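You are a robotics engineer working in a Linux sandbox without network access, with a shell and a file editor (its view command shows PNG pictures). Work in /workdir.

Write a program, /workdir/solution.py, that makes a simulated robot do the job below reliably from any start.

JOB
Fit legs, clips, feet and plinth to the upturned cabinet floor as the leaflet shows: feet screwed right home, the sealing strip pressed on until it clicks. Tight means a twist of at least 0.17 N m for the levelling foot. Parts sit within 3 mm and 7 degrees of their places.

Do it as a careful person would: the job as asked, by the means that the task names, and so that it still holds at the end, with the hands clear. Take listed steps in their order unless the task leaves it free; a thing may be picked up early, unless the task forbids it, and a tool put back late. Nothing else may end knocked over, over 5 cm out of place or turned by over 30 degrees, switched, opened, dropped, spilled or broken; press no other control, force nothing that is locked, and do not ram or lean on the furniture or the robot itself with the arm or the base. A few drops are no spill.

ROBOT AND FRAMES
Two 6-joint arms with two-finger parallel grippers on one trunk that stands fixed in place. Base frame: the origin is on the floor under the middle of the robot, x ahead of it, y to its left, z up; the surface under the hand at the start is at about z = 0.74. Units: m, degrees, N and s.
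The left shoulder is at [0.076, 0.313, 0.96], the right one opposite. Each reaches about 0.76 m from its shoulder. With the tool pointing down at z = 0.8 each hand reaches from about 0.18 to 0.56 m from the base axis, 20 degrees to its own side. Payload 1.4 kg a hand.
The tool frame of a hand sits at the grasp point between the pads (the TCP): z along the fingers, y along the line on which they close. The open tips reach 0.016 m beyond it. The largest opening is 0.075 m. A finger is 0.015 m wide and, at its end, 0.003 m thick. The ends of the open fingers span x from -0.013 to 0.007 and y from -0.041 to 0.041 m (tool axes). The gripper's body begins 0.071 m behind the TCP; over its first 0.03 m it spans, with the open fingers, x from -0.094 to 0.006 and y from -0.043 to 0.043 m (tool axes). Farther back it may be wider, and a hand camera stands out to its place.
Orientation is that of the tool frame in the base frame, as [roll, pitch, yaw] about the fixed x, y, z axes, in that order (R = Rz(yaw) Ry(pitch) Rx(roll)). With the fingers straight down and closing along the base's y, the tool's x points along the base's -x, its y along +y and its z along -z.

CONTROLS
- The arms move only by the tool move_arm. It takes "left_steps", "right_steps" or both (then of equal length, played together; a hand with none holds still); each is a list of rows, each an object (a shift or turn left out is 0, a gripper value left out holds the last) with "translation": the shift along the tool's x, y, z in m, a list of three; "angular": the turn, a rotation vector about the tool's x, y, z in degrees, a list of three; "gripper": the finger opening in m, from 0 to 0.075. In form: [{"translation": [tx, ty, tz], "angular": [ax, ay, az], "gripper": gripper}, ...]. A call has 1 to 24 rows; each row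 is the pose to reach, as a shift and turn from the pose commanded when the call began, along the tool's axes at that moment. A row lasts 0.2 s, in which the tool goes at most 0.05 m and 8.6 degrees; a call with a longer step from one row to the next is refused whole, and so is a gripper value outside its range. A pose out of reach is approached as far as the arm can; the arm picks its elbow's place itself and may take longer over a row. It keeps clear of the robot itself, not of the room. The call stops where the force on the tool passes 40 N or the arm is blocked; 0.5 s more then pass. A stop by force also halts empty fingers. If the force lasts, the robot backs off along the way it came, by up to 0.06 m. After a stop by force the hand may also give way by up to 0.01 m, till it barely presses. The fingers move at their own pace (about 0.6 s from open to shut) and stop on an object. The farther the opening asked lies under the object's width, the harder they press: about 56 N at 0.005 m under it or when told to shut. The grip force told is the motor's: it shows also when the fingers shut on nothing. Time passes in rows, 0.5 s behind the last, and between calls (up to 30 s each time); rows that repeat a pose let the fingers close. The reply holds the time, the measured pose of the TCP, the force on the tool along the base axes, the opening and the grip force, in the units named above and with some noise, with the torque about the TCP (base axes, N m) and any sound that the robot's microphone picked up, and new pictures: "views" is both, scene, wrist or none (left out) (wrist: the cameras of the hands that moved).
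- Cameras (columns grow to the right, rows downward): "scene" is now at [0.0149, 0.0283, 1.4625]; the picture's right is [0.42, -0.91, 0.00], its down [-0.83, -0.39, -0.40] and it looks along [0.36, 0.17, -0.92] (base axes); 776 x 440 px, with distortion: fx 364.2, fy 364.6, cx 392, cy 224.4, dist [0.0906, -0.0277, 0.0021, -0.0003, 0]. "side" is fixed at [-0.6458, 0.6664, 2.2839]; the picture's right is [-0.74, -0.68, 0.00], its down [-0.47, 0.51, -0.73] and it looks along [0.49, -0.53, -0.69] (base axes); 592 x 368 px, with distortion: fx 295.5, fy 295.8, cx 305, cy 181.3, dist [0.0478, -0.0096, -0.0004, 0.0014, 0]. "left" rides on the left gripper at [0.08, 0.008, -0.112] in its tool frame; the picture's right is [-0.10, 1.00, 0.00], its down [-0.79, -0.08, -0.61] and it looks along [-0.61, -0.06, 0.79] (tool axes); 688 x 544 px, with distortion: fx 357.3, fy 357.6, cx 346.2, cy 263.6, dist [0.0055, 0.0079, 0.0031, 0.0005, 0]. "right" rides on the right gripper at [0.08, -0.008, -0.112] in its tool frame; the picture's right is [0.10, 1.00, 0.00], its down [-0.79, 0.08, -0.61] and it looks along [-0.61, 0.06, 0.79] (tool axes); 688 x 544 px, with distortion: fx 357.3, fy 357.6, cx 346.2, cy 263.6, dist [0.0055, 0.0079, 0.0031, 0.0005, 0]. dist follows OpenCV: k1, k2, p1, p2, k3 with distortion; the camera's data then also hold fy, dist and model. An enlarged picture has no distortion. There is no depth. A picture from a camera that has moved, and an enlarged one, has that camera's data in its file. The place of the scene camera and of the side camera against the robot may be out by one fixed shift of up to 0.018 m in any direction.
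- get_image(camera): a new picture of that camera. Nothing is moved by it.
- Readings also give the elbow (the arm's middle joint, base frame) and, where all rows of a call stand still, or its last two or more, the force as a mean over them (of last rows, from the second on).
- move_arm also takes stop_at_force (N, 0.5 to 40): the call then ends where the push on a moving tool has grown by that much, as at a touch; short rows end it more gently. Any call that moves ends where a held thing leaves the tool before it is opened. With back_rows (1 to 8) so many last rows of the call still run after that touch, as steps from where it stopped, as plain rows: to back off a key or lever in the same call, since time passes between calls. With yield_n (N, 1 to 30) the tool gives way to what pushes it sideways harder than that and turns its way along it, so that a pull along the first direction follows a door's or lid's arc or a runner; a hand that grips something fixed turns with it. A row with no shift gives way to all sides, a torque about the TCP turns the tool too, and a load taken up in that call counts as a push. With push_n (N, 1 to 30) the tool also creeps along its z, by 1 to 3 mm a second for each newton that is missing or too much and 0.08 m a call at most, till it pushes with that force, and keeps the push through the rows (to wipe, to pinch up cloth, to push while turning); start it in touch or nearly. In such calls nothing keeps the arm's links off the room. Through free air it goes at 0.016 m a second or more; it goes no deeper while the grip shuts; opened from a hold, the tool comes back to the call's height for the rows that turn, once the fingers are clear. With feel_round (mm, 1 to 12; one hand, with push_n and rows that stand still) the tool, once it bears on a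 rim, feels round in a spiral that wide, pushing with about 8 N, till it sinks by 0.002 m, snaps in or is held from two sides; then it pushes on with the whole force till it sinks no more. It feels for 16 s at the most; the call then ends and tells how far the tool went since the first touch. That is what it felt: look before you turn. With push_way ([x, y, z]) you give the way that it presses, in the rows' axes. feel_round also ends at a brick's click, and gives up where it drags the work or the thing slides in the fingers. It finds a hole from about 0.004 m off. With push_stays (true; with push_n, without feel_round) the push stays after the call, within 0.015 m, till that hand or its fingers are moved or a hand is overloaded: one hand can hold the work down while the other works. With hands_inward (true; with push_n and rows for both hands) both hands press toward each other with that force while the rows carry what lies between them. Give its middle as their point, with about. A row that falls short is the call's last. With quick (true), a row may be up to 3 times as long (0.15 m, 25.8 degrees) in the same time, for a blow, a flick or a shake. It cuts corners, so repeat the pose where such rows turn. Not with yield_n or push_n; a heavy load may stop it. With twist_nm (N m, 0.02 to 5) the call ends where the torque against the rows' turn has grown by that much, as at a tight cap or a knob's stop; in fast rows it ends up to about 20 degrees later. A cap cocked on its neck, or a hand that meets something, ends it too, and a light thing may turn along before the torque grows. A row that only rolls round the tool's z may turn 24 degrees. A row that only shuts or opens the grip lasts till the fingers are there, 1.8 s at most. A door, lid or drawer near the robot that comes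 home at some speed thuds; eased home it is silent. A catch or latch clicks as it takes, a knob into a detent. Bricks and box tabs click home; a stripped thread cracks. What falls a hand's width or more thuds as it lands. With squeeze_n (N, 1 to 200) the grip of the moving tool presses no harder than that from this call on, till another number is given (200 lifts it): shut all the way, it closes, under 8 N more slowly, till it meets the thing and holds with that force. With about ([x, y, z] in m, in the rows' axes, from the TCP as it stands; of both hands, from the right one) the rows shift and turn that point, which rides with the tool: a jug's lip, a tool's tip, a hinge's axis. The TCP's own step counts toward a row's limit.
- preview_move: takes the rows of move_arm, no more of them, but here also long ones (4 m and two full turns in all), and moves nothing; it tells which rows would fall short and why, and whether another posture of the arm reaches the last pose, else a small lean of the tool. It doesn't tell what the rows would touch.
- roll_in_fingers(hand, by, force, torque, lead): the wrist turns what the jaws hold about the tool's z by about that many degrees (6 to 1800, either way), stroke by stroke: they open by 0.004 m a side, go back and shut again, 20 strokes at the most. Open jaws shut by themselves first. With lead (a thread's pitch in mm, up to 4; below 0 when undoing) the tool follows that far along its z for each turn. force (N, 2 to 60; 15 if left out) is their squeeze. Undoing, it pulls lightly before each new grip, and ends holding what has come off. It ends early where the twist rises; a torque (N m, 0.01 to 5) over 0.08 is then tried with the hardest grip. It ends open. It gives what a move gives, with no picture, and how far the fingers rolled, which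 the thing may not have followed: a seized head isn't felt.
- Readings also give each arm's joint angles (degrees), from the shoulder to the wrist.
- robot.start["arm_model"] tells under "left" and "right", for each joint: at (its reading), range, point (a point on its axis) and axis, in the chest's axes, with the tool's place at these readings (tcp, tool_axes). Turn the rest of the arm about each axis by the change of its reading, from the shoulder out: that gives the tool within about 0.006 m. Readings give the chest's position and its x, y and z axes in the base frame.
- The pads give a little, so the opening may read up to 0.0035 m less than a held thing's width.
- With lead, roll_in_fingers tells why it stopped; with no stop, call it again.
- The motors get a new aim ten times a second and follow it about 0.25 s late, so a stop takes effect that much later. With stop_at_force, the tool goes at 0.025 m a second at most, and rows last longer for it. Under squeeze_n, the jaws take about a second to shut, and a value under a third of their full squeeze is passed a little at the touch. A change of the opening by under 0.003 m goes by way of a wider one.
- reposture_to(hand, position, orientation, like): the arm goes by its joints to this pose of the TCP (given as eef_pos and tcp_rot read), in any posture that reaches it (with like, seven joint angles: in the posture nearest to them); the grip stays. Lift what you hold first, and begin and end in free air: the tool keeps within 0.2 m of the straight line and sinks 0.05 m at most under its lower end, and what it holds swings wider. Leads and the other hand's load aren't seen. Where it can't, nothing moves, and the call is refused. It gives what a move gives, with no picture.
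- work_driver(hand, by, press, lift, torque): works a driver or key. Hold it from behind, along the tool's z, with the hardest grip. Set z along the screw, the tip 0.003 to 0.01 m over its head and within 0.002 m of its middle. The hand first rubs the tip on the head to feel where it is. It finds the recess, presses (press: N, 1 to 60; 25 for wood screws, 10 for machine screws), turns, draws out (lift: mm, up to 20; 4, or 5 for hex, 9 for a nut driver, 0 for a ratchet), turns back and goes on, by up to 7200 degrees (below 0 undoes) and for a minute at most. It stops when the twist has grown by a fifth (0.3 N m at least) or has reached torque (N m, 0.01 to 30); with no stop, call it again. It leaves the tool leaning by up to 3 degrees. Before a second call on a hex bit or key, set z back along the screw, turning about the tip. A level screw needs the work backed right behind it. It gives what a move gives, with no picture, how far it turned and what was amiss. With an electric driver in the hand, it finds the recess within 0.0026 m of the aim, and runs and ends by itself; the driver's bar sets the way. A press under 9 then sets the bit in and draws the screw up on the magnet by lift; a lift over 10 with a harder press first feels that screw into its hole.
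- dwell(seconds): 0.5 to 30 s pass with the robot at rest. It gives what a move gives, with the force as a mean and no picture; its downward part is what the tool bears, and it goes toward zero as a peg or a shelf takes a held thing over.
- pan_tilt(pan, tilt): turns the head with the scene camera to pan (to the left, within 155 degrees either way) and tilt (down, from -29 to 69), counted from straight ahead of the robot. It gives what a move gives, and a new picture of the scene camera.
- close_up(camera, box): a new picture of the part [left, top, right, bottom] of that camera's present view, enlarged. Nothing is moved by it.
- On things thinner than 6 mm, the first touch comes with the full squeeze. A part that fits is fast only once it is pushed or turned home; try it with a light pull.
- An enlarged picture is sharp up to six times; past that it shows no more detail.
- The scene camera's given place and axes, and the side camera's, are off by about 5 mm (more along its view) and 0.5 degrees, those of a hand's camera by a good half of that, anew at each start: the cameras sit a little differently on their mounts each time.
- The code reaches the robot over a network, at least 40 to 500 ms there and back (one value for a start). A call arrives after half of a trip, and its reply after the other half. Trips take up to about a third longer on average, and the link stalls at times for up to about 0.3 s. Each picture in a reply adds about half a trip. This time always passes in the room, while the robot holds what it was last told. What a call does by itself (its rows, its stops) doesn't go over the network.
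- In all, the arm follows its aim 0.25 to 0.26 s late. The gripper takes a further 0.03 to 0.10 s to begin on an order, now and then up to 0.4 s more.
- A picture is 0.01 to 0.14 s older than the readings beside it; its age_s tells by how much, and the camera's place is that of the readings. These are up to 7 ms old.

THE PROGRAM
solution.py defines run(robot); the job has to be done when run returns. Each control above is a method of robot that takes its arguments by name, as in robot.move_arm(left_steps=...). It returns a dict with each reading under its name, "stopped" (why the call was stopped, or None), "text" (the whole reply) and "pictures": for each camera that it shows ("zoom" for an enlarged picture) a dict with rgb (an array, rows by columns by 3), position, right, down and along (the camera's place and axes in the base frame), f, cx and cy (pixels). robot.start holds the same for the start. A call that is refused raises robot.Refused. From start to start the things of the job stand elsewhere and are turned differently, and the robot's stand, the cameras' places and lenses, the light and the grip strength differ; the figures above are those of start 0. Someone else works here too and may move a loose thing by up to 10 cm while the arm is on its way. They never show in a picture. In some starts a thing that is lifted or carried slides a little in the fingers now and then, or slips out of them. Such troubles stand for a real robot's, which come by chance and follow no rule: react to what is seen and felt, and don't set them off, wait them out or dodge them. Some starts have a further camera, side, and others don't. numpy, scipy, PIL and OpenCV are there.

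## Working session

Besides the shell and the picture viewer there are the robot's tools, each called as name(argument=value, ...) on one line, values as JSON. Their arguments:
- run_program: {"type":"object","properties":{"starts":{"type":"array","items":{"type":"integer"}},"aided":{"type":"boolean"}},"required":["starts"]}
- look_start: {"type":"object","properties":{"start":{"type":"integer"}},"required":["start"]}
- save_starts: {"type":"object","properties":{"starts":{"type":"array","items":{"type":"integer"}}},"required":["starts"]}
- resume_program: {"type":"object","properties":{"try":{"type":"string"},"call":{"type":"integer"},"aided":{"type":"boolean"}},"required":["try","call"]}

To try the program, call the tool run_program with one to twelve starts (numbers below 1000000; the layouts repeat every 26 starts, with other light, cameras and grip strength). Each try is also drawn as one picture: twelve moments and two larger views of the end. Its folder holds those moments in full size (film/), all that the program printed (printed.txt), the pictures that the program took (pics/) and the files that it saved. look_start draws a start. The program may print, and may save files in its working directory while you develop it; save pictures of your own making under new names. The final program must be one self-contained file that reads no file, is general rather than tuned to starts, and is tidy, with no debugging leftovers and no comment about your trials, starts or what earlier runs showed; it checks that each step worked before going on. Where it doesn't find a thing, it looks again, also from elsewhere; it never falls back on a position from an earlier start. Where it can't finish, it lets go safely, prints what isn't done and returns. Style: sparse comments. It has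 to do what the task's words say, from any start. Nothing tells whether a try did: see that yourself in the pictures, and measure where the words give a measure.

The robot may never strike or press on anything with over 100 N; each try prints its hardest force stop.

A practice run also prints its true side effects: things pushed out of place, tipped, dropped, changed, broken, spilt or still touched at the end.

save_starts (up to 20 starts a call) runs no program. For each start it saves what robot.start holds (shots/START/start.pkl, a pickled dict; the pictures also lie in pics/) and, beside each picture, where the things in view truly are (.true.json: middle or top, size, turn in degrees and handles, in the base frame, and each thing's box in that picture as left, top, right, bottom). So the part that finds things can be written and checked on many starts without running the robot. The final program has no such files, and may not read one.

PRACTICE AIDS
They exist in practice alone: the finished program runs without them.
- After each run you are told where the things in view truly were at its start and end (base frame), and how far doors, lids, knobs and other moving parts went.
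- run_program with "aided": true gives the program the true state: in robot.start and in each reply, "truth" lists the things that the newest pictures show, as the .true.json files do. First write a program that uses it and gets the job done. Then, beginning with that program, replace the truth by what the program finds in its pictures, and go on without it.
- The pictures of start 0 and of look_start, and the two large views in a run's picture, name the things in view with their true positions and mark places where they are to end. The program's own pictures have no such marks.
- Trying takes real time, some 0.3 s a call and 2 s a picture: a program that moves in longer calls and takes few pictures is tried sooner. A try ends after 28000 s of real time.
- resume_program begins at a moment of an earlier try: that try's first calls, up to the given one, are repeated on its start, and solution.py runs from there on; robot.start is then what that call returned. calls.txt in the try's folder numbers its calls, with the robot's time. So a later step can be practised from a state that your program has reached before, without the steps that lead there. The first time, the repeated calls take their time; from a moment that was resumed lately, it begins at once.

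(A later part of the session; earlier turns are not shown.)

```bash
cd /workdir; cat src/job.py | head -420
```

```text
# ---------------------------------------------------------------- choosing what to do

STANDS = {LEG: [I3, I3] + [ry(94) @ rz(turn) for turn in range(0, 360, 90)], CLIP: [I3, ry(180)], FOOT: [I3], PLINTH: [I3],
          STRIP: [I3, rx(90), rx(-90)]}
EASY, SCOOP_OPEN = 18, 0.06
MEETINGS = np.array([(0.36, -0.05, 1.0), (0.36, 0.08, 1.0), (0.43, 0.0, 1.02), (0.4, 0.05, 0.95)])


def on_brackets(part):
    return part.shape is PLINTH and part.pose[2, 1] < -0.8


class Planner:
    """Weighs the ways to take a part up and bring it to a slot: straight, by setting it down, or from hand to hand."""

    def __init__(self, world):
        self.world, self.shunned = world, []

    def costs(self, arm, poses, widths, terrain, rise=0.05, openings=None):
        """The costs of any array of tool poses; those like a pose that gave trouble are dearer."""
        flat = poses.reshape(-1, 4, 4)
        widths = np.broadcast_to(widths, poses.shape[:-2]).ravel()
        costs = pose_costs(arm, flat, widths, widths + PLAY_ROOM if openings is None else np.ravel(openings), terrain, rise)
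        costs += 8 * np.maximum((root(arm.hand)[1] - flat[:, 1, 3]) * -SIDE[arm.hand], 0)
        for T in (T for other, T in self.shunned if other is arm):
            apart = np.linalg.norm((flat - T)[:, :3] / [0.5, 0.5, 0.5, 0.04], axis=(1, 2))
            costs += 6 * np.exp(-apart ** 2)
        return costs.reshape(poses.shape[:-2])

    def fitting(self, arm, slot, poses, widths, terrain):
        askew = (poses[..., 0, 3] / 0.03) ** 2 * (slot.shape is PLINTH)
        return askew + self.costs(arm, slot.pose @ poses, widths, terrain, max(slot.way_in[0, 2], 50) * MM)

    def finishes(self, shape, slots, terrain):
        """For each arm and usual grasp, the cost of fitting a part that is held so."""
        grasps, finishes = usual_grasps(shape), {}
        for arm in self.world.arms.values():
            costs = [self.fitting(arm, slot, grasps.poses, grasps.widths, terrain)[alike(shape)] for slot in slots]
            finishes[arm] = grasps.costs + (np.min(costs, (0, 1)) if slots else np.inf)
        return finishes

    def rests(self, shape, terrain, finishes):
        """Poses in which a part can be set down on a free, flat spot, and what it costs to go on from there."""
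        count, grasps = 3000, usual_grasps(shape)
        poses = np.array([pose(rz(DICE.uniform(0, 360)) @ STANDS[shape][i % len(STANDS[shape])]) for i in range(count)])
        poses[:, :2, 3] = np.array([0.2, self.world.floor.pose[1, 3] - 0.45]) + DICE.random((count, 2)) * [0.42, 0.9]
        spots = carried(poses, surface(shape))
        top = terrain.height(spots, 6).max(1)
        poses[:, 2, 3] = top - spots[..., 2].min(1)
        on_table = (spots[..., :2] > self.world.extent[0] + 0.03).all((1, 2))
        poses = poses[on_table & (top - terrain.height(spots).min(1) < MM) & (top < TABLE_Z + 0.02)][:250]
        onward = np.full(len(poses), 60.0)
        for arm, finish in finishes.items():
            some = fewest(finish + DICE.random(len(finish)) * 3, 70)
            again = self.costs(arm, poses[:, None] @ grasps.poses[some], grasps.widths[some], terrain)
            onward = np.minimum(onward, (again + finish[some]).min(1, initial=np.inf))
        for part in self.world.loose():
            onward += 5 * np.exp(-(np.linalg.norm(poses[:, :3, 3] - part.middle, axis=-1) / 0.07) ** 2)
        return poses, onward + 4

    def meeting(self, shape, giver, grasp, width, terrain, finishes):
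        """The cost of handing a part over, its pose for that, and the grasp of the hand that takes it."""
        taker, grasps = giver.partner, usual_grasps(shape)
        finish = np.minimum(finishes[taker], finishes[giver] + 20)
        hand = Solids([Frame(grasp, None, HAND)] + [Frame(grasp @ at(0, side * (width + more) / 2 / MM), None, finger.shape)
                                                   for side, finger in zip((-1, 1), giver.fingers) for more in (0, 0.02)])
        some = fewest(finish, 500)
        points = carried(grasps.poses[some], hand_points(grasps.widths[some], grasps.widths[some] + 0.02))
        clear = np.min([hand.distance((points - back * grasps.poses[some, None, :3, 2]).reshape(-1, 3), 0.04)
                        .reshape(points.shape[:2]).min(1) for back in (0, 0.03)], 0)
        costs = np.where(clear > 0.004, finish[some] + 0.05 / np.maximum(clear, MM), np.inf)
        best = fewest(costs + DICE.random(len(costs)), 50)
        some, costs = some[best], costs[best]
        poses = np.tile(np.eye(4), (2500, 1, 1))
        poses[:, :3, :3] = Rotation.random(len(poses), random_state=DICE).as_matrix()
        poses[:, :3, 3] = DICE.choice(MEETINGS, len(poses)) - poses[:, :3, :3] @ shape.middle

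        def strain(arm, tools):
            room = np.minimum(arm.roughly(tools)[1], arm.roughly(tools @ at(z=-60))[1])
            return np.where(room > 6, 25 / np.maximum(room, 6), np.inf)

        given = strain(giver, poses @ grasp)
        poses, given = poses[fewest(given, 600)], given[fewest(given, 600)]
        costs = given[:, None] + strain(taker, poses[:, None] @ grasps.poses[some]) + costs
        for i, j in zip(*np.unravel_index(fewest(costs.ravel(), 400), costs.shape)):
            tools = poses[i] @ np.array([grasp, grasps.poses[some[j]], grasps.poses[some[j]] @ at(z=-55)])
            given, *taking = carried(tools, hand_points(OPEN, OPEN))
            held, (ours, *theirs) = apply(poses[i], surface(shape)), map(Arm.bones, (giver, taker, taker), tools)
            apart = min(cdist(ours, np.vstack(theirs)).min() - 0.06, cdist(ours, np.vstack([held, *taking])).min(),
                        cdist(np.vstack(theirs), np.vstack([held, given])).min())
            if apart > 0.08 and terrain.room(np.vstack([held, given, *taking]), 0.024) > 0:
                return costs[i, j] + 6, poses[i], grasps[some[j]]
        return np.inf, None, None

    def taking(self, arm, part, grasps, terrain, near=None):
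        """What it costs to get the fingers round a part; for the arm that is near, turning the hand counts too."""
        tools = part.pose @ grasps.starts
        costs = self.costs(arm, tools, grasps.widths, terrain, openings=grasps.openings)
        if arm is near:
            costs += np.linalg.norm(tools[:, :3, :3] - arm.pose[:3, :3], axis=(1, 2)).clip(0, 0.7) * 6 - 4
        return costs

    def odd_takes(self, part, terrain, near):
        """For each arm the best odd grasps, with the cost of taking them. More are drawn while they are few."""
        takes = {arm: usual_grasps(part.shape)[:0] for arm in self.world.arms.values()}
        for seed in range(12):
            odd = odd_grasps(part, terrain, seed)
            for arm in takes:
                some = odd.dearer(self.taking(arm, part, odd, terrain, near)).best(1500)
                play = some.play(part.shape)
                takes[arm] += some[play > 0].dearer(3 * (0.003 / play[play > 0]) ** 2)
            if sum(len(some.costs) for some in takes.values()) > 400:
                break
        return [(arm, some.best(200)) for arm, some in takes.items()]

    def pick(self, part, slots, near=None, straight=False):
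        """The cost, the arm and the grasp of the best way to take a part up."""
        shape, terrain, options = part.shape, self.world.terrain(part), [(np.inf, None, None)]
        finishes, usual, takes = self.finishes(shape, slots, terrain), usual_grasps(shape), []

        def consider(arm, grasps, onward):
            options.extend(((grasps.costs + onward)[i], arm, grasps[i]) for i in fewest(grasps.costs + onward, 1))

        for arm in finishes:
            takes.append((arm, usual.dearer(self.taking(arm, part, usual, terrain, near))))
            consider(*takes[-1], finishes[arm] - usual.costs)
        if min(option[0] for option in options) > EASY and not straight:
            rests, onward = self.rests(shape, terrain, finishes)
            for arm, grasps in self.odd_takes(part, terrain, near):
                takes.append((arm, grasps))
                for slot in slots:
                    poses = np.array(SAME[shape][::1 + 2 * (shape is FOOT)])[:, None] @ grasps.poses
                    consider(arm, grasps, self.fitting(arm, slot, poses, grasps.widths, terrain).min(0))
            for arm, grasps in takes:
                grasps = grasps.best(40, 2)
                puts = self.costs(arm, rests[:, None] @ grasps.poses, grasps.widths, terrain) + onward[:, None]
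                consider(arm, grasps, puts.min(0, initial=np.inf))
                grasps = grasps[:12:2]
                consider(arm, grasps, [self.meeting(shape, arm, *way, terrain, finishes)[0] for way in zip(grasps.poses, grasps.widths)])
        return min(options, key=lambda option: option[0])

    def scoop(self, part):
        """For a plinth that lies on its brackets: the arm, its way to get one fingertip under an edge, and the grasp."""
        terrain, options = self.world.terrain(part), []
        for arm, edge, x, dip, flip in itertools.product(self.world.arms.values(), (0, 100), range(-60, 61, 15),
                                                         range(24, 49, 3), (0, 180)):
            way, corner = unit((50 - edge) * part.pose[:3, 2] * [1, 1, 0]), apply(part.pose, np.array([x, 0, edge]) * MM)
            R, low = np.stack([np.cross(UP, way), UP, way], 1) @ rx(dip), terrain.height(corner + 0.012 * way) + 0.0046
            under = np.clip(corner[2] - low, 0.005, 0.01) / math.tan(math.radians(dip))
            T = pose(R, [*(corner + under * way)[:2], low]) @ pose(None, [0, SCOOP_OPEN / 2, 0] - TIP) @ pose(rz(flip))
            before = shifted(T, -0.005 * way)
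            path = np.array([shifted(before @ at(z=-30), 0.04 * UP), before @ at(z=-30), before, shifted(T, 0.002 * way - MM * UP)])
            free = terrain.room(carried(path[1:3], hand_points(SCOOP_OPEN, SCOOP_OPEN)), 0.0).min()
            room = arm.roughly(np.array([*path, shifted(T, 0.07 * UP)]))[1].min()
            if room > 3 and free >= 0:
                inside = under / math.cos(math.radians(dip)) / MM - TIP[2] / MM
                grasps = [at(x, -8, abs(edge - 20)) @ pose(ry(1.8 * edge) @ rz(turn)) @ at(z=inside - 20) for turn in (0, 180)]
                grasp = min(grasps, key=lambda grasp: gap(part.pose @ grasp, T)[1])
                options.append((dip / 4 + (x / 35) ** 2 + 12 / room + 0.004 / (free + MM), arm, path, grasp))
        if not options:
            raise Trouble('no finger fits under the plinth')
        return min(options, key=lambda option: option[0])[1:]

    def stroke(self, foot):
        """The arm that can turn a foot farthest in one stroke, its grasp at the start, and the stroke's angle."""
        terrain, options = self.world.terrain(foot), []
        for arm, tilt in itertools.product(self.world.arms.values(), range(-60, 61, 10)):
            grasps = np.array([at(z=24) @ pose(rz(-turn) @ ry(180 - tilt)) @ at(z=-3) for turn in range(0, 360, 6)])
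            tools = pose(None, foot.pose[:3, 3]) @ grasps
            good = np.tile((self.costs(arm, tools, 0.055, terrain, 0.04) < 11) & (arm.roughly(tools)[1] > 7), 2)
            for first, grasp in enumerate(grasps):
                span = 6 * (np.append(good[first:first + 40], False).argmin() - 1)
                options.append((span * (1 - abs(tilt) / 200), arm, grasp, span))
        _, arm, grasp, span = max(options, key=lambda option: option[0])
        if span < 30:
            raise Trouble('no hand can turn the foot')
        return arm, grasp, span


# ---------------------------------------------------------------- the job

THREAD, PITCH, FREE_TURN, TIGHT = 9.0, 3.0, 1000, 0.45
STAGES = {LEG: (20.5, 8, -3), CLIP: (77, 64, 50, 38, 27, 13, -3), FOOT: (9.5, -3), PLINTH: (31.5, 19, 8, -4), STRIP: (14.5, -2)}
PECKS = np.array([(0, 0, 0), (0, 1, 0), (0, -1, 0), (1, 0, 1), (-1, 0, -1), (0, 0.4, -1), (0, -0.4, 1)])
PECK_SIZE = {LEG: (3, 3, 3), CLIP: (2, 2, 4), FOOT: (3, 3, 0), PLINTH: (2, 1.3, 0.6), STRIP: (0, 1.2, 0.5)}


class Slot:
    """A part's place on the floor. It is lowered there through the stages (mm); a foot or strip is then made fast."""

    def __init__(self, world, shape, seat):
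        self.world, self.shape, self.seat, self.stages = world, shape, seat, STAGES[shape]
        # The plinth's brackets have to come in under the feet.
        self.step, aside = (2, -12) if shape is PLINTH else (3, 0)
        top = self.stages[0] + 3 * self.step
        self.way_in = np.array([(0, 2 * aside, self.stages[0] + 18), (0, aside, top + 1), (0, 0, top)])
        self.fill(None)

    def fill(self, part):
        self.part, self.done = part, part is not None and self.shape not in (FOOT, STRIP)
        self.turned, self.free_turn, self.clicked = 0.0, 0, False
        if part is not None:
            part.put(self.pose, self.world.floor)

    @property
    def pose(self):
        return self.world.floor.pose @ self.seat @ at(z=THREAD * (self.shape is FOOT))

    def holds(self, part):
        offset = apply(inv(self.pose), part.middle) / MM - part.shape.middle / MM
        low, high = {FOOT: (-THREAD - 3, 3), STRIP: (-3, 9)}.get(self.shape, (-3, 3))
        return (np.linalg.norm(offset[:2]) < 3 and low < offset[2] < high
                and turn_between(self.shape, part.pose, self.pose) < 7 + 3 * (self.shape is FOOT))


class Job:
    def __init__(self, robot):
        self.world = World(robot)
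        self.planner = Planner(self.world)
        self.slots, self.attempt = [], None
        for shape, seats in ((LEG, [at(x, y, LEG_SEAT) for x, y in SOCKETS]),
                             (CLIP, [at(x, y, LEG_SEAT + CLIP_SEAT) for x, y in SOCKETS[:2]]),
                             (FOOT, [at(x, y, LEG_SEAT + FOOT_SEAT) for x, y in SOCKETS]),
                             (PLINTH, [PLINTH_SEAT]), (STRIP, [PLINTH_SEAT @ STRIP_SEAT])):
            self.slots += [Slot(self.world, shape, seat) for seat in seats]

    def take_stock(self):
        self.world.survey()
        for slot in self.slots:
            if slot.part not in self.world.parts:
                slot.fill(next((part for part in self.world.loose(slot.shape) if slot.holds(part)), None))

    def advance(self):
        """Does the next step in the leaflet's order."""
        shape = next(slot.shape for slot in self.slots if not slot.done)
        slots = [slot for slot in self.slots if slot.shape is shape and not slot.done]
        laden = [arm for arm in self.world.arms.values() if arm.load is not None]
        started = [slot for slot in slots if slot.part is not None]
        if laden:
            self.deliver(laden[0], slots)
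        elif started:
            (self.screw if shape is FOOT else self.click)(started[0])
        elif self.world.loose(shape):
            for arm in self.world.arms.values():
                arm.mishaps = 0
            self.fetch(self.world.loose(shape), slots)
        else:
            raise Trouble(f'no {NAME[shape]} is to be seen')

    def fetch(self, parts, slots):
        """Takes up the handiest of these parts, or else a part that is in its way."""
        world, planner, shape = self.world, self.planner, parts[0].shape
        for straight in (True, False):
            (cost, arm, _), part = min(((planner.pick(part, slots, straight=straight), part) for part in parts),
                                       key=lambda plan: plan[0][0])
            if cost <= EASY or on_brackets(part):
                break
        if not np.isfinite(cost):
            arm = min(world.arms.values(), key=lambda arm: np.linalg.norm(part.middle - root(arm.hand)))
        LOG('FETCH', NAME[shape], part.middle, arm.hand, 'cost %.1f' % cost, TRUTH(part))  #D
        studies, near = world.visit(arm, part), None
        if on_brackets(part):
            return self.scoop(part, studies)

        def above():
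            return shifted(part.pose @ grasp.starts, 0.05 * way_out(part.pose @ grasp.starts))

        for _ in range(6):
            cost, arm, grasp = planner.pick(part, slots, near)
            if not np.isfinite(cost):
                neighbours = world.neighbours(part, 0.08)
                if not slots or not neighbours:
                    raise Trouble(f'no way to take up the {NAME[shape]}')
                return self.fetch([neighbours[DICE.integers(len(neighbours))]], [])
            self.attempt, ease = (arm, part.pose @ grasp.starts), planner.taking(arm, part, grasp, world.terrain(part))
            LOG('plan', arm.hand, 'cost %.1f' % cost, 'grasp', grasp.poses[:3, 3] * 1e3, 'w %.0f/%.0f' % (grasp.widths * 1e3, grasp.openings * 1e3), 'tilt in part %.0f world %.0f' % (angle(grasp.poses[:3, 2], -UP), angle(above()[:3, 2], -UP)), 'take %.1f' % ease)  #D
            if near is not arm or not arm.is_near(above()):
                world.park(arm.partner)
                world.travel(arm, above(), OPEN, views='wrist')
                world.examine(arm, part, studies)
            if arm.is_near(above()) and planner.taking(arm, part, grasp, world.terrain(part)) < ease + 4:
                return self.take(arm, part, grasp)
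            near = arm
        raise Trouble(f'the {NAME[shape]} does not hold still')

    def take(self, arm, part, grasp):
        T = part.pose @ grasp.starts
        above, *steps = (shifted(T, rise * MM * way_out(T)) for rise in (50, 33, 28, 23))
        arm.line(above, grip=grasp.openings, rest=0)
        arm.exit = [above]
        arm.steer(steps, TIP)
        arm.line(T, 0.006)
        LOG('at', tw(T, arm.pose), arm.force)  #D
        if np.linalg.norm(arm.pose[:3, 3] - T[:3, 3]) > 0.006:
            raise Trouble(f'the fingers did not get round the {NAME[part.shape]}')
        self.shut(arm, part, grasp)
        spots = apply(part.pose, surface(part.shape))
        buried = (self.world.terrain().height(spots, 2) - spots[:, 2]).max()
        arm.exit = [shifted(arm.pose, np.clip(buried + 0.015, 0.045, 0.1) * UP)]
        for slot in self.slots:
            if slot.shape is part.shape is PLINTH and gap(part.pose, slot.pose)[0] < 0.04:
                arm.exit = [pose(part.pose[:3, :3], apply(slot.pose, spot * MM)) @ grasp.poses for spot in slot.way_in]
        arm.withdraw(views='wrist')
        self.world.check_load(arm)

    def shut(self, arm, part, grasp):
        arm.grip(0.0)
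        LOG('shut %.1f of %.1f' % (arm.width * 1e3, grasp.widths * 1e3), arm.grip_force, arm.force)  #D
        low, high = (0.018, grasp.openings - MM) if part.shape is LEG else (grasp.widths - 0.005, grasp.widths + 0.004)
        if not low < arm.width < high:
            raise Trouble(f'the fingers did not shut on the {NAME[part.shape]} as they should')
        arm.hold(part, grasp.poses)

    def scoop(self, part, studies):
        world = self.world
        arm, path, grasp = self.planner.scoop(part)
        for _ in range(3):
            world.park(arm.partner)
            world.travel(arm, path[0], SCOOP_OPEN, views='wrist')
            world.examine(arm, part, studies)
            arm, path, grasp = self.planner.scoop(part)
            if arm.is_near(path[0]):
                break
        else:
            raise Trouble('the plinth does not hold still')
        above, start, before, T = path
        arm.exit = [above, start]
        arm.line(start, rest=0)
        arm.steer([blend(start, before, share) for share in (0.1, 0.25, 0.4, 0.55)], TIP)
        arm.line(before, 0.003, rest=0)
        arm.line(T, 0.003)
        LOG('under', tw(T, arm.pose), arm.force)  #D
        arm.grip(0.0)
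        LOG('shut %.1f' % (arm.width * 1e3), arm.grip_force, arm.force)  #D
        if not 0.012 < arm.width < 0.032:
            raise Trouble('the fingers did not shut on the plinth as they should')
        arm.hold(part, grasp)
        arm.exit = [shifted(T, 0.075 * UP)]
        arm.withdraw(views='wrist')
        world.check_load(arm)

    def deliver(self, arm, slots):
        world, planner, part = self.world, self.planner, arm.load
        terrain, shape = world.terrain(), part.shape
        world.park(arm.partner)
        slots = [slot for slot in slots if slot.shape is shape and slot.part is None]
        same, options = np.array(SAME[shape]), []
        for slot in slots * (arm.mishaps < 2):
            costs = planner.fitting(arm, slot, same @ arm.grasp, arm.width + 0.002, terrain)
            options.append((costs.min(), self.insert, slot, same[costs.argmin()]))
        if min([option[0] for option in options], default=np.inf) > 16:
            finishes = planner.finishes(shape, slots, terrain)
            rests, onward = planner.rests(shape, terrain, finishes)
            costs = planner.costs(arm, rests @ arm.grasp, arm.width + 0.002, terrain) + onward
            costs += (4 + 10 * arm.mishaps) * np.linalg.norm(rests[:, :3, 3] - part.pose[:3, 3], axis=1)
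            if len(rests):
                options.append((costs.min(), self.set_down, rests[costs.argmin()]))
            if slots and arm.mishaps < 2:
                cost, *meeting = planner.meeting(shape, arm, arm.grasp, arm.width, terrain, finishes)
                options.append((cost, self.hand_over, *meeting))
        cost, action, *how = min(options, key=lambda option: option[0], default=(np.inf, None))
        LOG('DELIVER', NAME[shape], arm.hand, [(o[1].__name__, round(float(o[0]), 1)) for o in options])  #D
        if not np.isfinite(cost):
            raise Trouble(f'no place for the {NAME[shape]}')
        action(arm, *how)

    def release(self, arm):
        """Lets the part go where it is, and lifts the hand."""
        part, arm.load, T = arm.load, None, arm.pose
        part.put(part.pose)
        arm.exit, arm.trim = [shifted(T, 0.055 * way_out(T))], np.zeros(6)
        arm.follow([T])
        arm.grip(arm.width + PLAY_ROOM + 0.003)
        arm.withdraw(views='wrist')

    def set_down(self, arm, rest):
        part, self.attempt = arm.load, (arm, rest @ arm.grasp)
        self.world.travel(arm, shifted(rest, 0.045 * UP) @ inv(part.local), views='wrist')
        try:
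            self.world.check_load(arm)
        except Trouble:
            arm.exit = [arm.pose]
            with contextlib.suppress(Stopped):
                arm.line(shifted(rest, -0.01 * UP) @ inv(part.local), 0.003, stop_at_force=7)
        else:
            arm.exit = [arm.pose]
            arm.line(shifted(rest, 0.008 * UP) @ inv(part.local))
            arm.line(shifted(rest, -0.002 * UP) @ inv(part.local), 0.003)
        self.release(arm)

    def hand_over(self, giver, meeting, grasp):
        world, part, taker = self.world, giver.load, giver.partner
        world.travel(giver, meeting @ inv(part.local), views='wrist')
        world.check_load(giver, part.shape is PLINTH)
        if turn_between(part.shape, part.pose, meeting) > 25 or giver.mishaps > 1:
            return
        world.travel(taker, part.pose @ grasp.poses @ at(z=-55), OPEN, views='wrist')
        taker.exit, view, held = [taker.pose], world.look(taker), part.local
        part.expect(round_middle(part, 1.5, 4))
        share, _ = world.refit([view], part, 2 * part.spread)
        T, part.local = part.pose @ grasp.poses, held
        if share < 0.45:
            raise Trouble(f'the {taker.hand} hand does not see the {NAME[part.shape]}')
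        taker.line(T @ at(z=-35), grip=grasp.widths + 0.02, rest=0)
        taker.steer([T @ at(z=-30), T @ at(z=-25)], TIP)
        taker.line(T, 0.007)
        LOG('reach', tw(T, taker.pose), taker.force)  #D
        self.shut(taker, part, grasp)
        giver.load, giver.exit, taker.exit = None, [giver.pose @ at(z=-60)], []
        giver.grip(giver.width + 0.02)
        giver.withdraw()
        world.park(giver)
        world.check_load(taker)

    def insert(self, arm, slot, same):
        """Brings the part over its slot, looks twice, lowers it and lets go, and looks again."""
        world, part = self.world, arm.load
        self.attempt = arm, slot.pose @ same @ arm.grasp
```

```bash
cd /workdir; sed -n 420,622p src/job.py; cat src/parts.py
```

```text
        self.attempt = arm, slot.pose @ same @ arm.grasp

        def tool(x, y, rise, turn=0.0):
            return slot.pose @ at(x, y, rise) @ pose(rz(turn)) @ same @ inv(part.local)

        hovers = [tool(*slot.way_in[0])]
        if part.shape is LEG:
            around = np.array([tool(*slot.way_in[0] + rz(turn) @ [55, 0, 0]) for turn in range(0, 360, 45)])
            hovers += list(around[self.planner.costs(arm, around, arm.width, world.terrain(), 0.02) < 12])
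        world.travel(arm, max(hovers, key=lambda T: world.clearness(arm, part, T)), views='wrist')
        world.check_load(arm, part.shape is PLINTH)
        if gap(part.pose @ inv(same), slot.pose)[1] > 12 or arm.mishaps > 1:
            return
        arm.exit = [tool(*spot) for spot in slot.way_in]
        for T in arm.exit[:-1]:
            arm.line(T, 0.008, rest=0)
        arm.line(arm.exit[-1], 0.005, views='wrist')
        if part.shape is LEG:
            world.look(arm)
        else:
            world.check_load(arm)
        arm.heard = ''
        self.lower(arm, slot, tool, apply(part.local @ inv(same), np.zeros(3)))
        clicked = 'snap' in arm.heard
        self.release(arm)
        views = world.views_of(arm, part)
        part.put(slot.pose @ same)
        part.expect(spreads(1.5, (0.8, 0.8, 5)) if part.shape is not LEG else spreads(1, (0.5, 0.5, 1.5)))
        share, _ = world.refit(views, part, spreads(2, (2, 2, 6)))
        if share < 0.45 or not slot.holds(part):
            raise Trouble(f'the {NAME[part.shape]} is not in its place')
        slot.fill(part)
        slot.clicked, slot.free_turn = clicked, FREE_TURN
        LOG('FITTED', NAME[part.shape], TRUTH(part))  #D

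    def lower(self, arm, slot, tool, point):
        """Lowers the part stage by stage; where it stands on a rim, it tries again a little to the side."""
        shape, aim = slot.shape, np.zeros(3)
        for stage, (clear, rise) in enumerate(zip(slot.stages, slot.stages[1:])):
            for x, y, turn in aim + PECKS * PECK_SIZE[shape]:
                for _ in range(2 * (stage == 0 or (aim != (x, y, turn)).any())):
                    miss = arm.steer([tool(x, y, clear + steps * slot.step, turn) for steps in (3, 2, 1, 0)], point)
                    LOG('  entry', miss * 1e3, 'F', arm.force)  #D
                    free = arm.force[2]
                    if np.linalg.norm(miss[:2]) < 1.3 * MM:
                        break
                arm.line(tool(x, y, rise, turn), 0.003)
                place = apply(inv(slot.pose) @ arm.pose, point) / MM
                LOG('  stage', rise, np.array([x, y, turn]), place, 'F', arm.force, 'M', arm.moment, HEARD(arm))  #D
                if rise < 0:
                    sunk = place[2] < (3 if shape is FOOT else 5)
                else:
                    sunk = place[2] < rise + 5 and (arm.force[2] < free + 9 or shape is PLINTH)
                if sunk:
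                    aim = np.array([x, y, turn])
                    break
            else:
                raise Trouble(f'the {NAME[shape]} does not go in')
        if abs(place[1]) > 3.5 and shape in (PLINTH, STRIP):
            raise Trouble(f'the {NAME[shape]} went down beside its place')

    def screw(self, slot):
        """Turns a foot in strokes, the last bit in small steps, until the twist shows that it is tight."""
        world, foot, wary, tight = self.world, slot.part, False, False
        arm, grasp, span = self.planner.stroke(foot)
        LOG('SCREW', arm.hand, span, 'tilt %.0f' % angle(grasp[:3, 2], -UP))  #D

        def tool(turn, press=1.2):
            return pose(rz(-turn), foot.pose[:3, 3] - (press + PITCH * turn / 360) * MM * UP) @ grasp

        self.attempt = arm, tool(0)
        world.park(arm.partner)
        world.travel(arm, tool(0, -35), 0.066, views='wrist')
        world.look(arm)
        while not tight:
            arm.exit = [tool(0, -40)]
            arm.line(tool(0, 0), 0.008, views='wrist')
            world.look(arm)
            arm.settle(tool(0, 0), within=MM)
            arm.grip(0.0)
            if not 0.043 < arm.width < 0.052:
                raise Trouble('the fingers did not shut on the foot as they should')
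            start, brisk = arm.pose, 0 if wary else int(np.clip(slot.free_turn - slot.turned, 0, span))
            try:
                arm.follow([tool(turn) for turn in range(0, brisk + 1, 6)], **({'twist_nm': 0.22} if brisk else {}))
                for turn in range(brisk + 3, span + 1, 3):
                    arm.follow([tool(turn)])
                    if tight := arm.moment[2] > TIGHT:
                        break
                wary = False
            except Stopped:
                wary = True
            turn = (20 - heading((arm.pose @ inv(start))[:3, 0])) % 360 - 20
            slot.turned += turn
            LOG('  stroke %.0f total %.0f' % (turn, slot.turned), 'w %.1f' % (arm.width * 1e3), 'F', arm.force, 'M', arm.moment, arm.reply['stopped'], HEARD(arm))  #D
            foot.local = slot.seat @ at(z=max(THREAD - PITCH * slot.turned / 360, 0))
            arm.exit = [shifted(arm.pose, 0.04 * UP)]
            arm.grip(0.066)
            if arm.adrift:
                arm.anchor()
            if slot.turned > 2 * FREE_TURN and not tight:
                slot.turned = slot.free_turn = 0
                raise Trouble('the foot does not go down its thread')
            world.floor.spread = world.floor.spread + level(*((2, 4) if wary or tight else (0.3, 0.7)))
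            if not tight:
                arm.follow([tool(back, -PITCH * back / 360) for back in np.arange(max(turn, 0), -1, -6)], rest=0)
        arm.withdraw(views='wrist')
        view, foot.local = world.look(arm), slot.seat
        foot.expect(spreads(1, (0.5, 0.5, 4)))
        share, _ = world.refit([view], foot, spreads(1, (1, 1, 4)))
        if share < 0.45 or foot.local[2, 3] - slot.seat[2, 3] > 0.0025:
            raise Trouble('the foot is not right home')
        foot.local, slot.done = slot.seat, True
        LOG('TIGHT', TRUTH(foot))  #D

    def click(self, slot):
        """Presses the strip on with shut fingers, in the middle and toward its ends."""
        world, terrain, heights = self.world, self.world.terrain(), []
        for x in (0, -90, 90):
            tools = np.array([slot.pose @ at(x, 0, 14) @ pose(rz(turn) @ ry(180 - tilt)) @ pose(None, -TIP)
                              for turn in range(0, 360, 15) for tilt in (0, -15, 15, -30, 30)])
            costs = {arm: self.planner.costs(arm, pose(None, 0.012 * UP) @ tools, 0.0, terrain) + 20 * (1 + tools[:, 2, 2])
                     for arm in world.arms.values()}
            arm = min(costs, key=lambda arm: costs[arm].min())
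            T = tools[costs[arm].argmin()]
            self.attempt, arm.heard = (arm, T), ''
            world.park(arm.partner)
            world.travel(arm, shifted(T, 0.03 * UP), 0.0, views='wrist')
            world.look(arm)
            arm.exit = [shifted(T, 0.03 * UP)]
            arm.steer([shifted(T, rise * MM * UP) for rise in (18, 13, 8)], TIP)
            arm.line(T, 0.003)
            for force in (10, 18, 26, 32):
                arm.press(T, -force * UP, TIP)
                LOG('  press', x, force, tw(T, arm.pose), 'F', arm.force, HEARD(arm))  #D
                slot.clicked |= 'snap' in arm.heard
                if slot.clicked and force > 15:
                    break
            heights.append((apply(arm.pose, TIP) - apply(T, TIP))[2])
            arm.line(T)
            arm.withdraw()
        slot.done = slot.clicked or max(heights) < 0.5 * MM
        if not slot.done:
            raise Trouble('the sealing strip does not click')

    def recover(self):
        """Brings the hands back into free air after a trouble."""
        self.planner.shunned += [self.attempt] * (self.attempt is not None)
        self.attempt = None
        for arm in self.world.arms.values():
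            part, arm.load = arm.load, None
            arm.grip(0.0 if part else arm.width + (PLAY_ROOM + 0.003) * (arm.grip_force > 3))
            if part and arm.width > 0.006:
                arm.load, arm.mishaps = part, arm.mishaps + 1
            elif part:
                self.world.parts.remove(part)
            if arm.adrift and not arm.exit:
                arm.exit = [shifted(arm.pose, 0.02 * UP)]
            arm.withdraw()

    def stand_back(self):
        """Sets down whatever a hand still holds, and takes the hands away."""
        for arm in 3 * list(self.world.arms.values()):
            try:
                if arm.load is not None or arm.exit or arm.adrift:
                    self.recover()
                if arm.load is not None:
                    self.deliver(arm, [])
                self.world.park(arm)
            except (Trouble, self.world.robot.Refused) as trouble:
                print('Trouble:', trouble)

    def run(self):
        troubles, unsure, shaken = 0, self.world.floor is None, False
        for _ in range(150):
            try:
                if shaken:
                    self.recover()
                    shaken = False
                if unsure or all(slot.done for slot in self.slots):
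                    self.take_stock()
                    unsure = False
                if all(slot.done for slot in self.slots):
                    break
                CHECKPOINT(self)  #D
                self.attempt = None
                self.advance()
            except (Trouble, self.world.robot.Refused) as trouble:
                print('Trouble:', trouble)
                ONTROUBLE(self)  #D
                troubles, unsure, shaken = troubles + 1, True, True
                if troubles > PATIENCE:
                    break
        self.stand_back()
        left = [NAME[slot.shape] for slot in self.slots if not slot.done]
        print('Not done: ' + ', '.join(left) if left else 'All parts are fitted.')


PATIENCE = 25


def run(robot):
    Job(robot).run()


# ---------------------------------------------------------------- the things (sizes in mm)

TABLE_Z = 0.74
SOCKETS = [(x, y) for y in (-80, 80) for x in (-105, 105)]
LEG_SEAT, CLIP_SEAT, FOOT_SEAT, LEG_TOP = 21.0, 20.3, 79.3, 94.0
PLINTH_SEAT, STRIP_SEAT = at(0, -114.2, 18), at(0, -8, 89)


def floor_shape():
    s = Shape(6)
    s.box(WHITE, (-150, 150), (-134.7, 135), (0, 18))
    s.block(BLUE, (-150, 150), (-135, -134.7), (0, 17.95))
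    arrow = [(-22, -55), (22, -55), (0, -95)]
    s.solid(BLUE, [(x, y, z) for x, y in arrow for z in (17, 18.2)])
    for i in range(3):
        s.line((*arrow[i - 1], 18.2), (*arrow[i], 18.2))
    for x, y in SOCKETS:
        s.square(BLACK, 62, (18, 21), x, y)
        s.collar(BLACK, 35.5, 23, (21, 38), x, y)
    return s.done()


def board_shape(side):
    s = Shape(6)
    s.box(WOOD, (-125, 125), (-165, 165), (0, 12))
    for y in (20, 115):
        s.collar(WOOD, 44, 24, (12, 31), 85 * side, y)
    if side > 0:
        for x, y in itertools.product((-105.5, -78.5), (-67, 53)):
            s.box(WOOD, (x, x + 8), (y, y + 14), (12, 32))
    return s.done()


def leg_shape():
    s = Shape(3)
    s.chamfer(BLACK, (22.1, 18), (3, 0))
    s.square(BLACK, 22.1, (3, 17))
    s.square(BLACK, 36, (17, CLIP_SEAT))
    s.square(BLACK, 30, (CLIP_SEAT, 43.5))
    s.chamfer(BLACK, (30, 26), (43.5, 46.6))
    s.cylinder(BLACK, 27.8, (46.6, 81.5))
    s.cylinder(BLACK, 21.7, (81.5, LEG_TOP))
    return s.done()


def clip_shape():
    s = Shape(2.5)
    s.collar(ORANGE, 40, 31.7, (0, 20))
    s.box(ORANGE, (-3, 3), (-27.2, -20), (1.8, 18.4))
    s.box(ORANGE, (-9.1, 9.1), (-31.3, -27.2), (1.8, 18.4))
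    return s.done()


def foot_shape():
    s = Shape(3)
    s.cylinder(GREY, 36.1, (0, 18.7))
    s.cylinder(BLACK, 22, (-0.1, 1))
    s.cylinder(GREY, 49, (18.7, 29))
    s.cylinder(GREY, 41.7, (29, 31))
    return s.done()


def plinth_shape():
    s = Shape(5)
    s.box(BROWN, (-150, 150), (-16, 0), (0, 100))
    for x in (-105, 105):
        s.box(STEEL, (x - 24, x + 24), (0, 2), (13.5, 60.3))
        for k in (-1, 1):
            s.box(STEEL, (x + k * 10.5, x + k * 14.6), (2, 7.8), (13.5, 60.3))
            s.box(STEEL, (x + k * 4.45, x + k * 14.6), (7.8, 11.7), (13.5, 60.3))
    return s.done()


def strip_shape():
    s = Shape(6)
    s.block(PALE, (-150, 150), (-11.3, 11.3), (11, 14))
    for k in (-1, 1):
        s.block(PALE, (-150, 150), (k * 8.8, k * 11.3), (0, 11))
    s.outline((-150, 150), (-11.3, 11.3), (0, 14))
    s.outline((-150, 150), (-8.8, 8.8), (0, 11))
    return s.done()


def leaflet_shape(material):
    s = Shape(8)
    sheet = [(-210, 0, 0), (210, 0, 0), (210, 151, 262), (-210, 151, 262)]
    s.solid(material, sheet + [(x, y + 3, z) for x, y, z in sheet])
    s.solid(UNKNOWN, [(x, y, z) for x in (-190, 190) for y, z in ((6, 0), (140, 232), (193, 0))])
    for i in range(4):
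        s.line(sheet[i - 1], sheet[i])
    return s.done()


FINGER = [(14.7, -5.9, 6.0, 2.9), (-15, -27.6, 8.0, 6.6), (-55, -52.5, 12, 18.7), (-69, -65, 6, 28)]


def finger_shape(side):
    s = Shape(4)
    cuts = [[(a, 0, z), (b, 0, z), (b, side * thick, z), (0.7 * a + 0.3 * b, side * thick, z)]
            for z, a, b, thick in FINGER]
    for near, far in zip(cuts, cuts[1:]):
        s.solid(ROBOT, near + far)
    for near, far in zip(cuts, cuts[1:3]):
        for i in range(3):
            s.line(near[i], far[i])
    s.line(cuts[0][0], cuts[0][1])
    return s.done()


def block_shape(material, *blocks):
    s = Shape()
    for block in blocks:
        s.block(material, *block)
    return s.done()


FLOOR, LEG, CLIP, FOOT, PLINTH, STRIP = (floor_shape(), leg_shape(), clip_shape(), foot_shape(),
                                         plinth_shape(), strip_shape())
LEAFLET, LEAFLET_STAND = leaflet_shape(WHITE), leaflet_shape(UNKNOWN)
HAND = block_shape(ROBOT, ((-94, 8), (-62, 62), (-110, -67)), ((-76, -12), (-32, 32), (-200, -110)))
SLAB = block_shape(ROBOT, ((-150, 144), (-420, 420), (810, 842)), *(((0, 120), (y, y + 120), (842, 1010)) for y in (-360, 240)))
SLAB_SHADE = block_shape(ROBOT, ((-150, 176), (-445, 445), (810, 860)))
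NAME = {PLINTH: 'plinth', STRIP: 'sealing strip', LEG: 'leg', FOOT: 'foot', CLIP: 'clip'}
```

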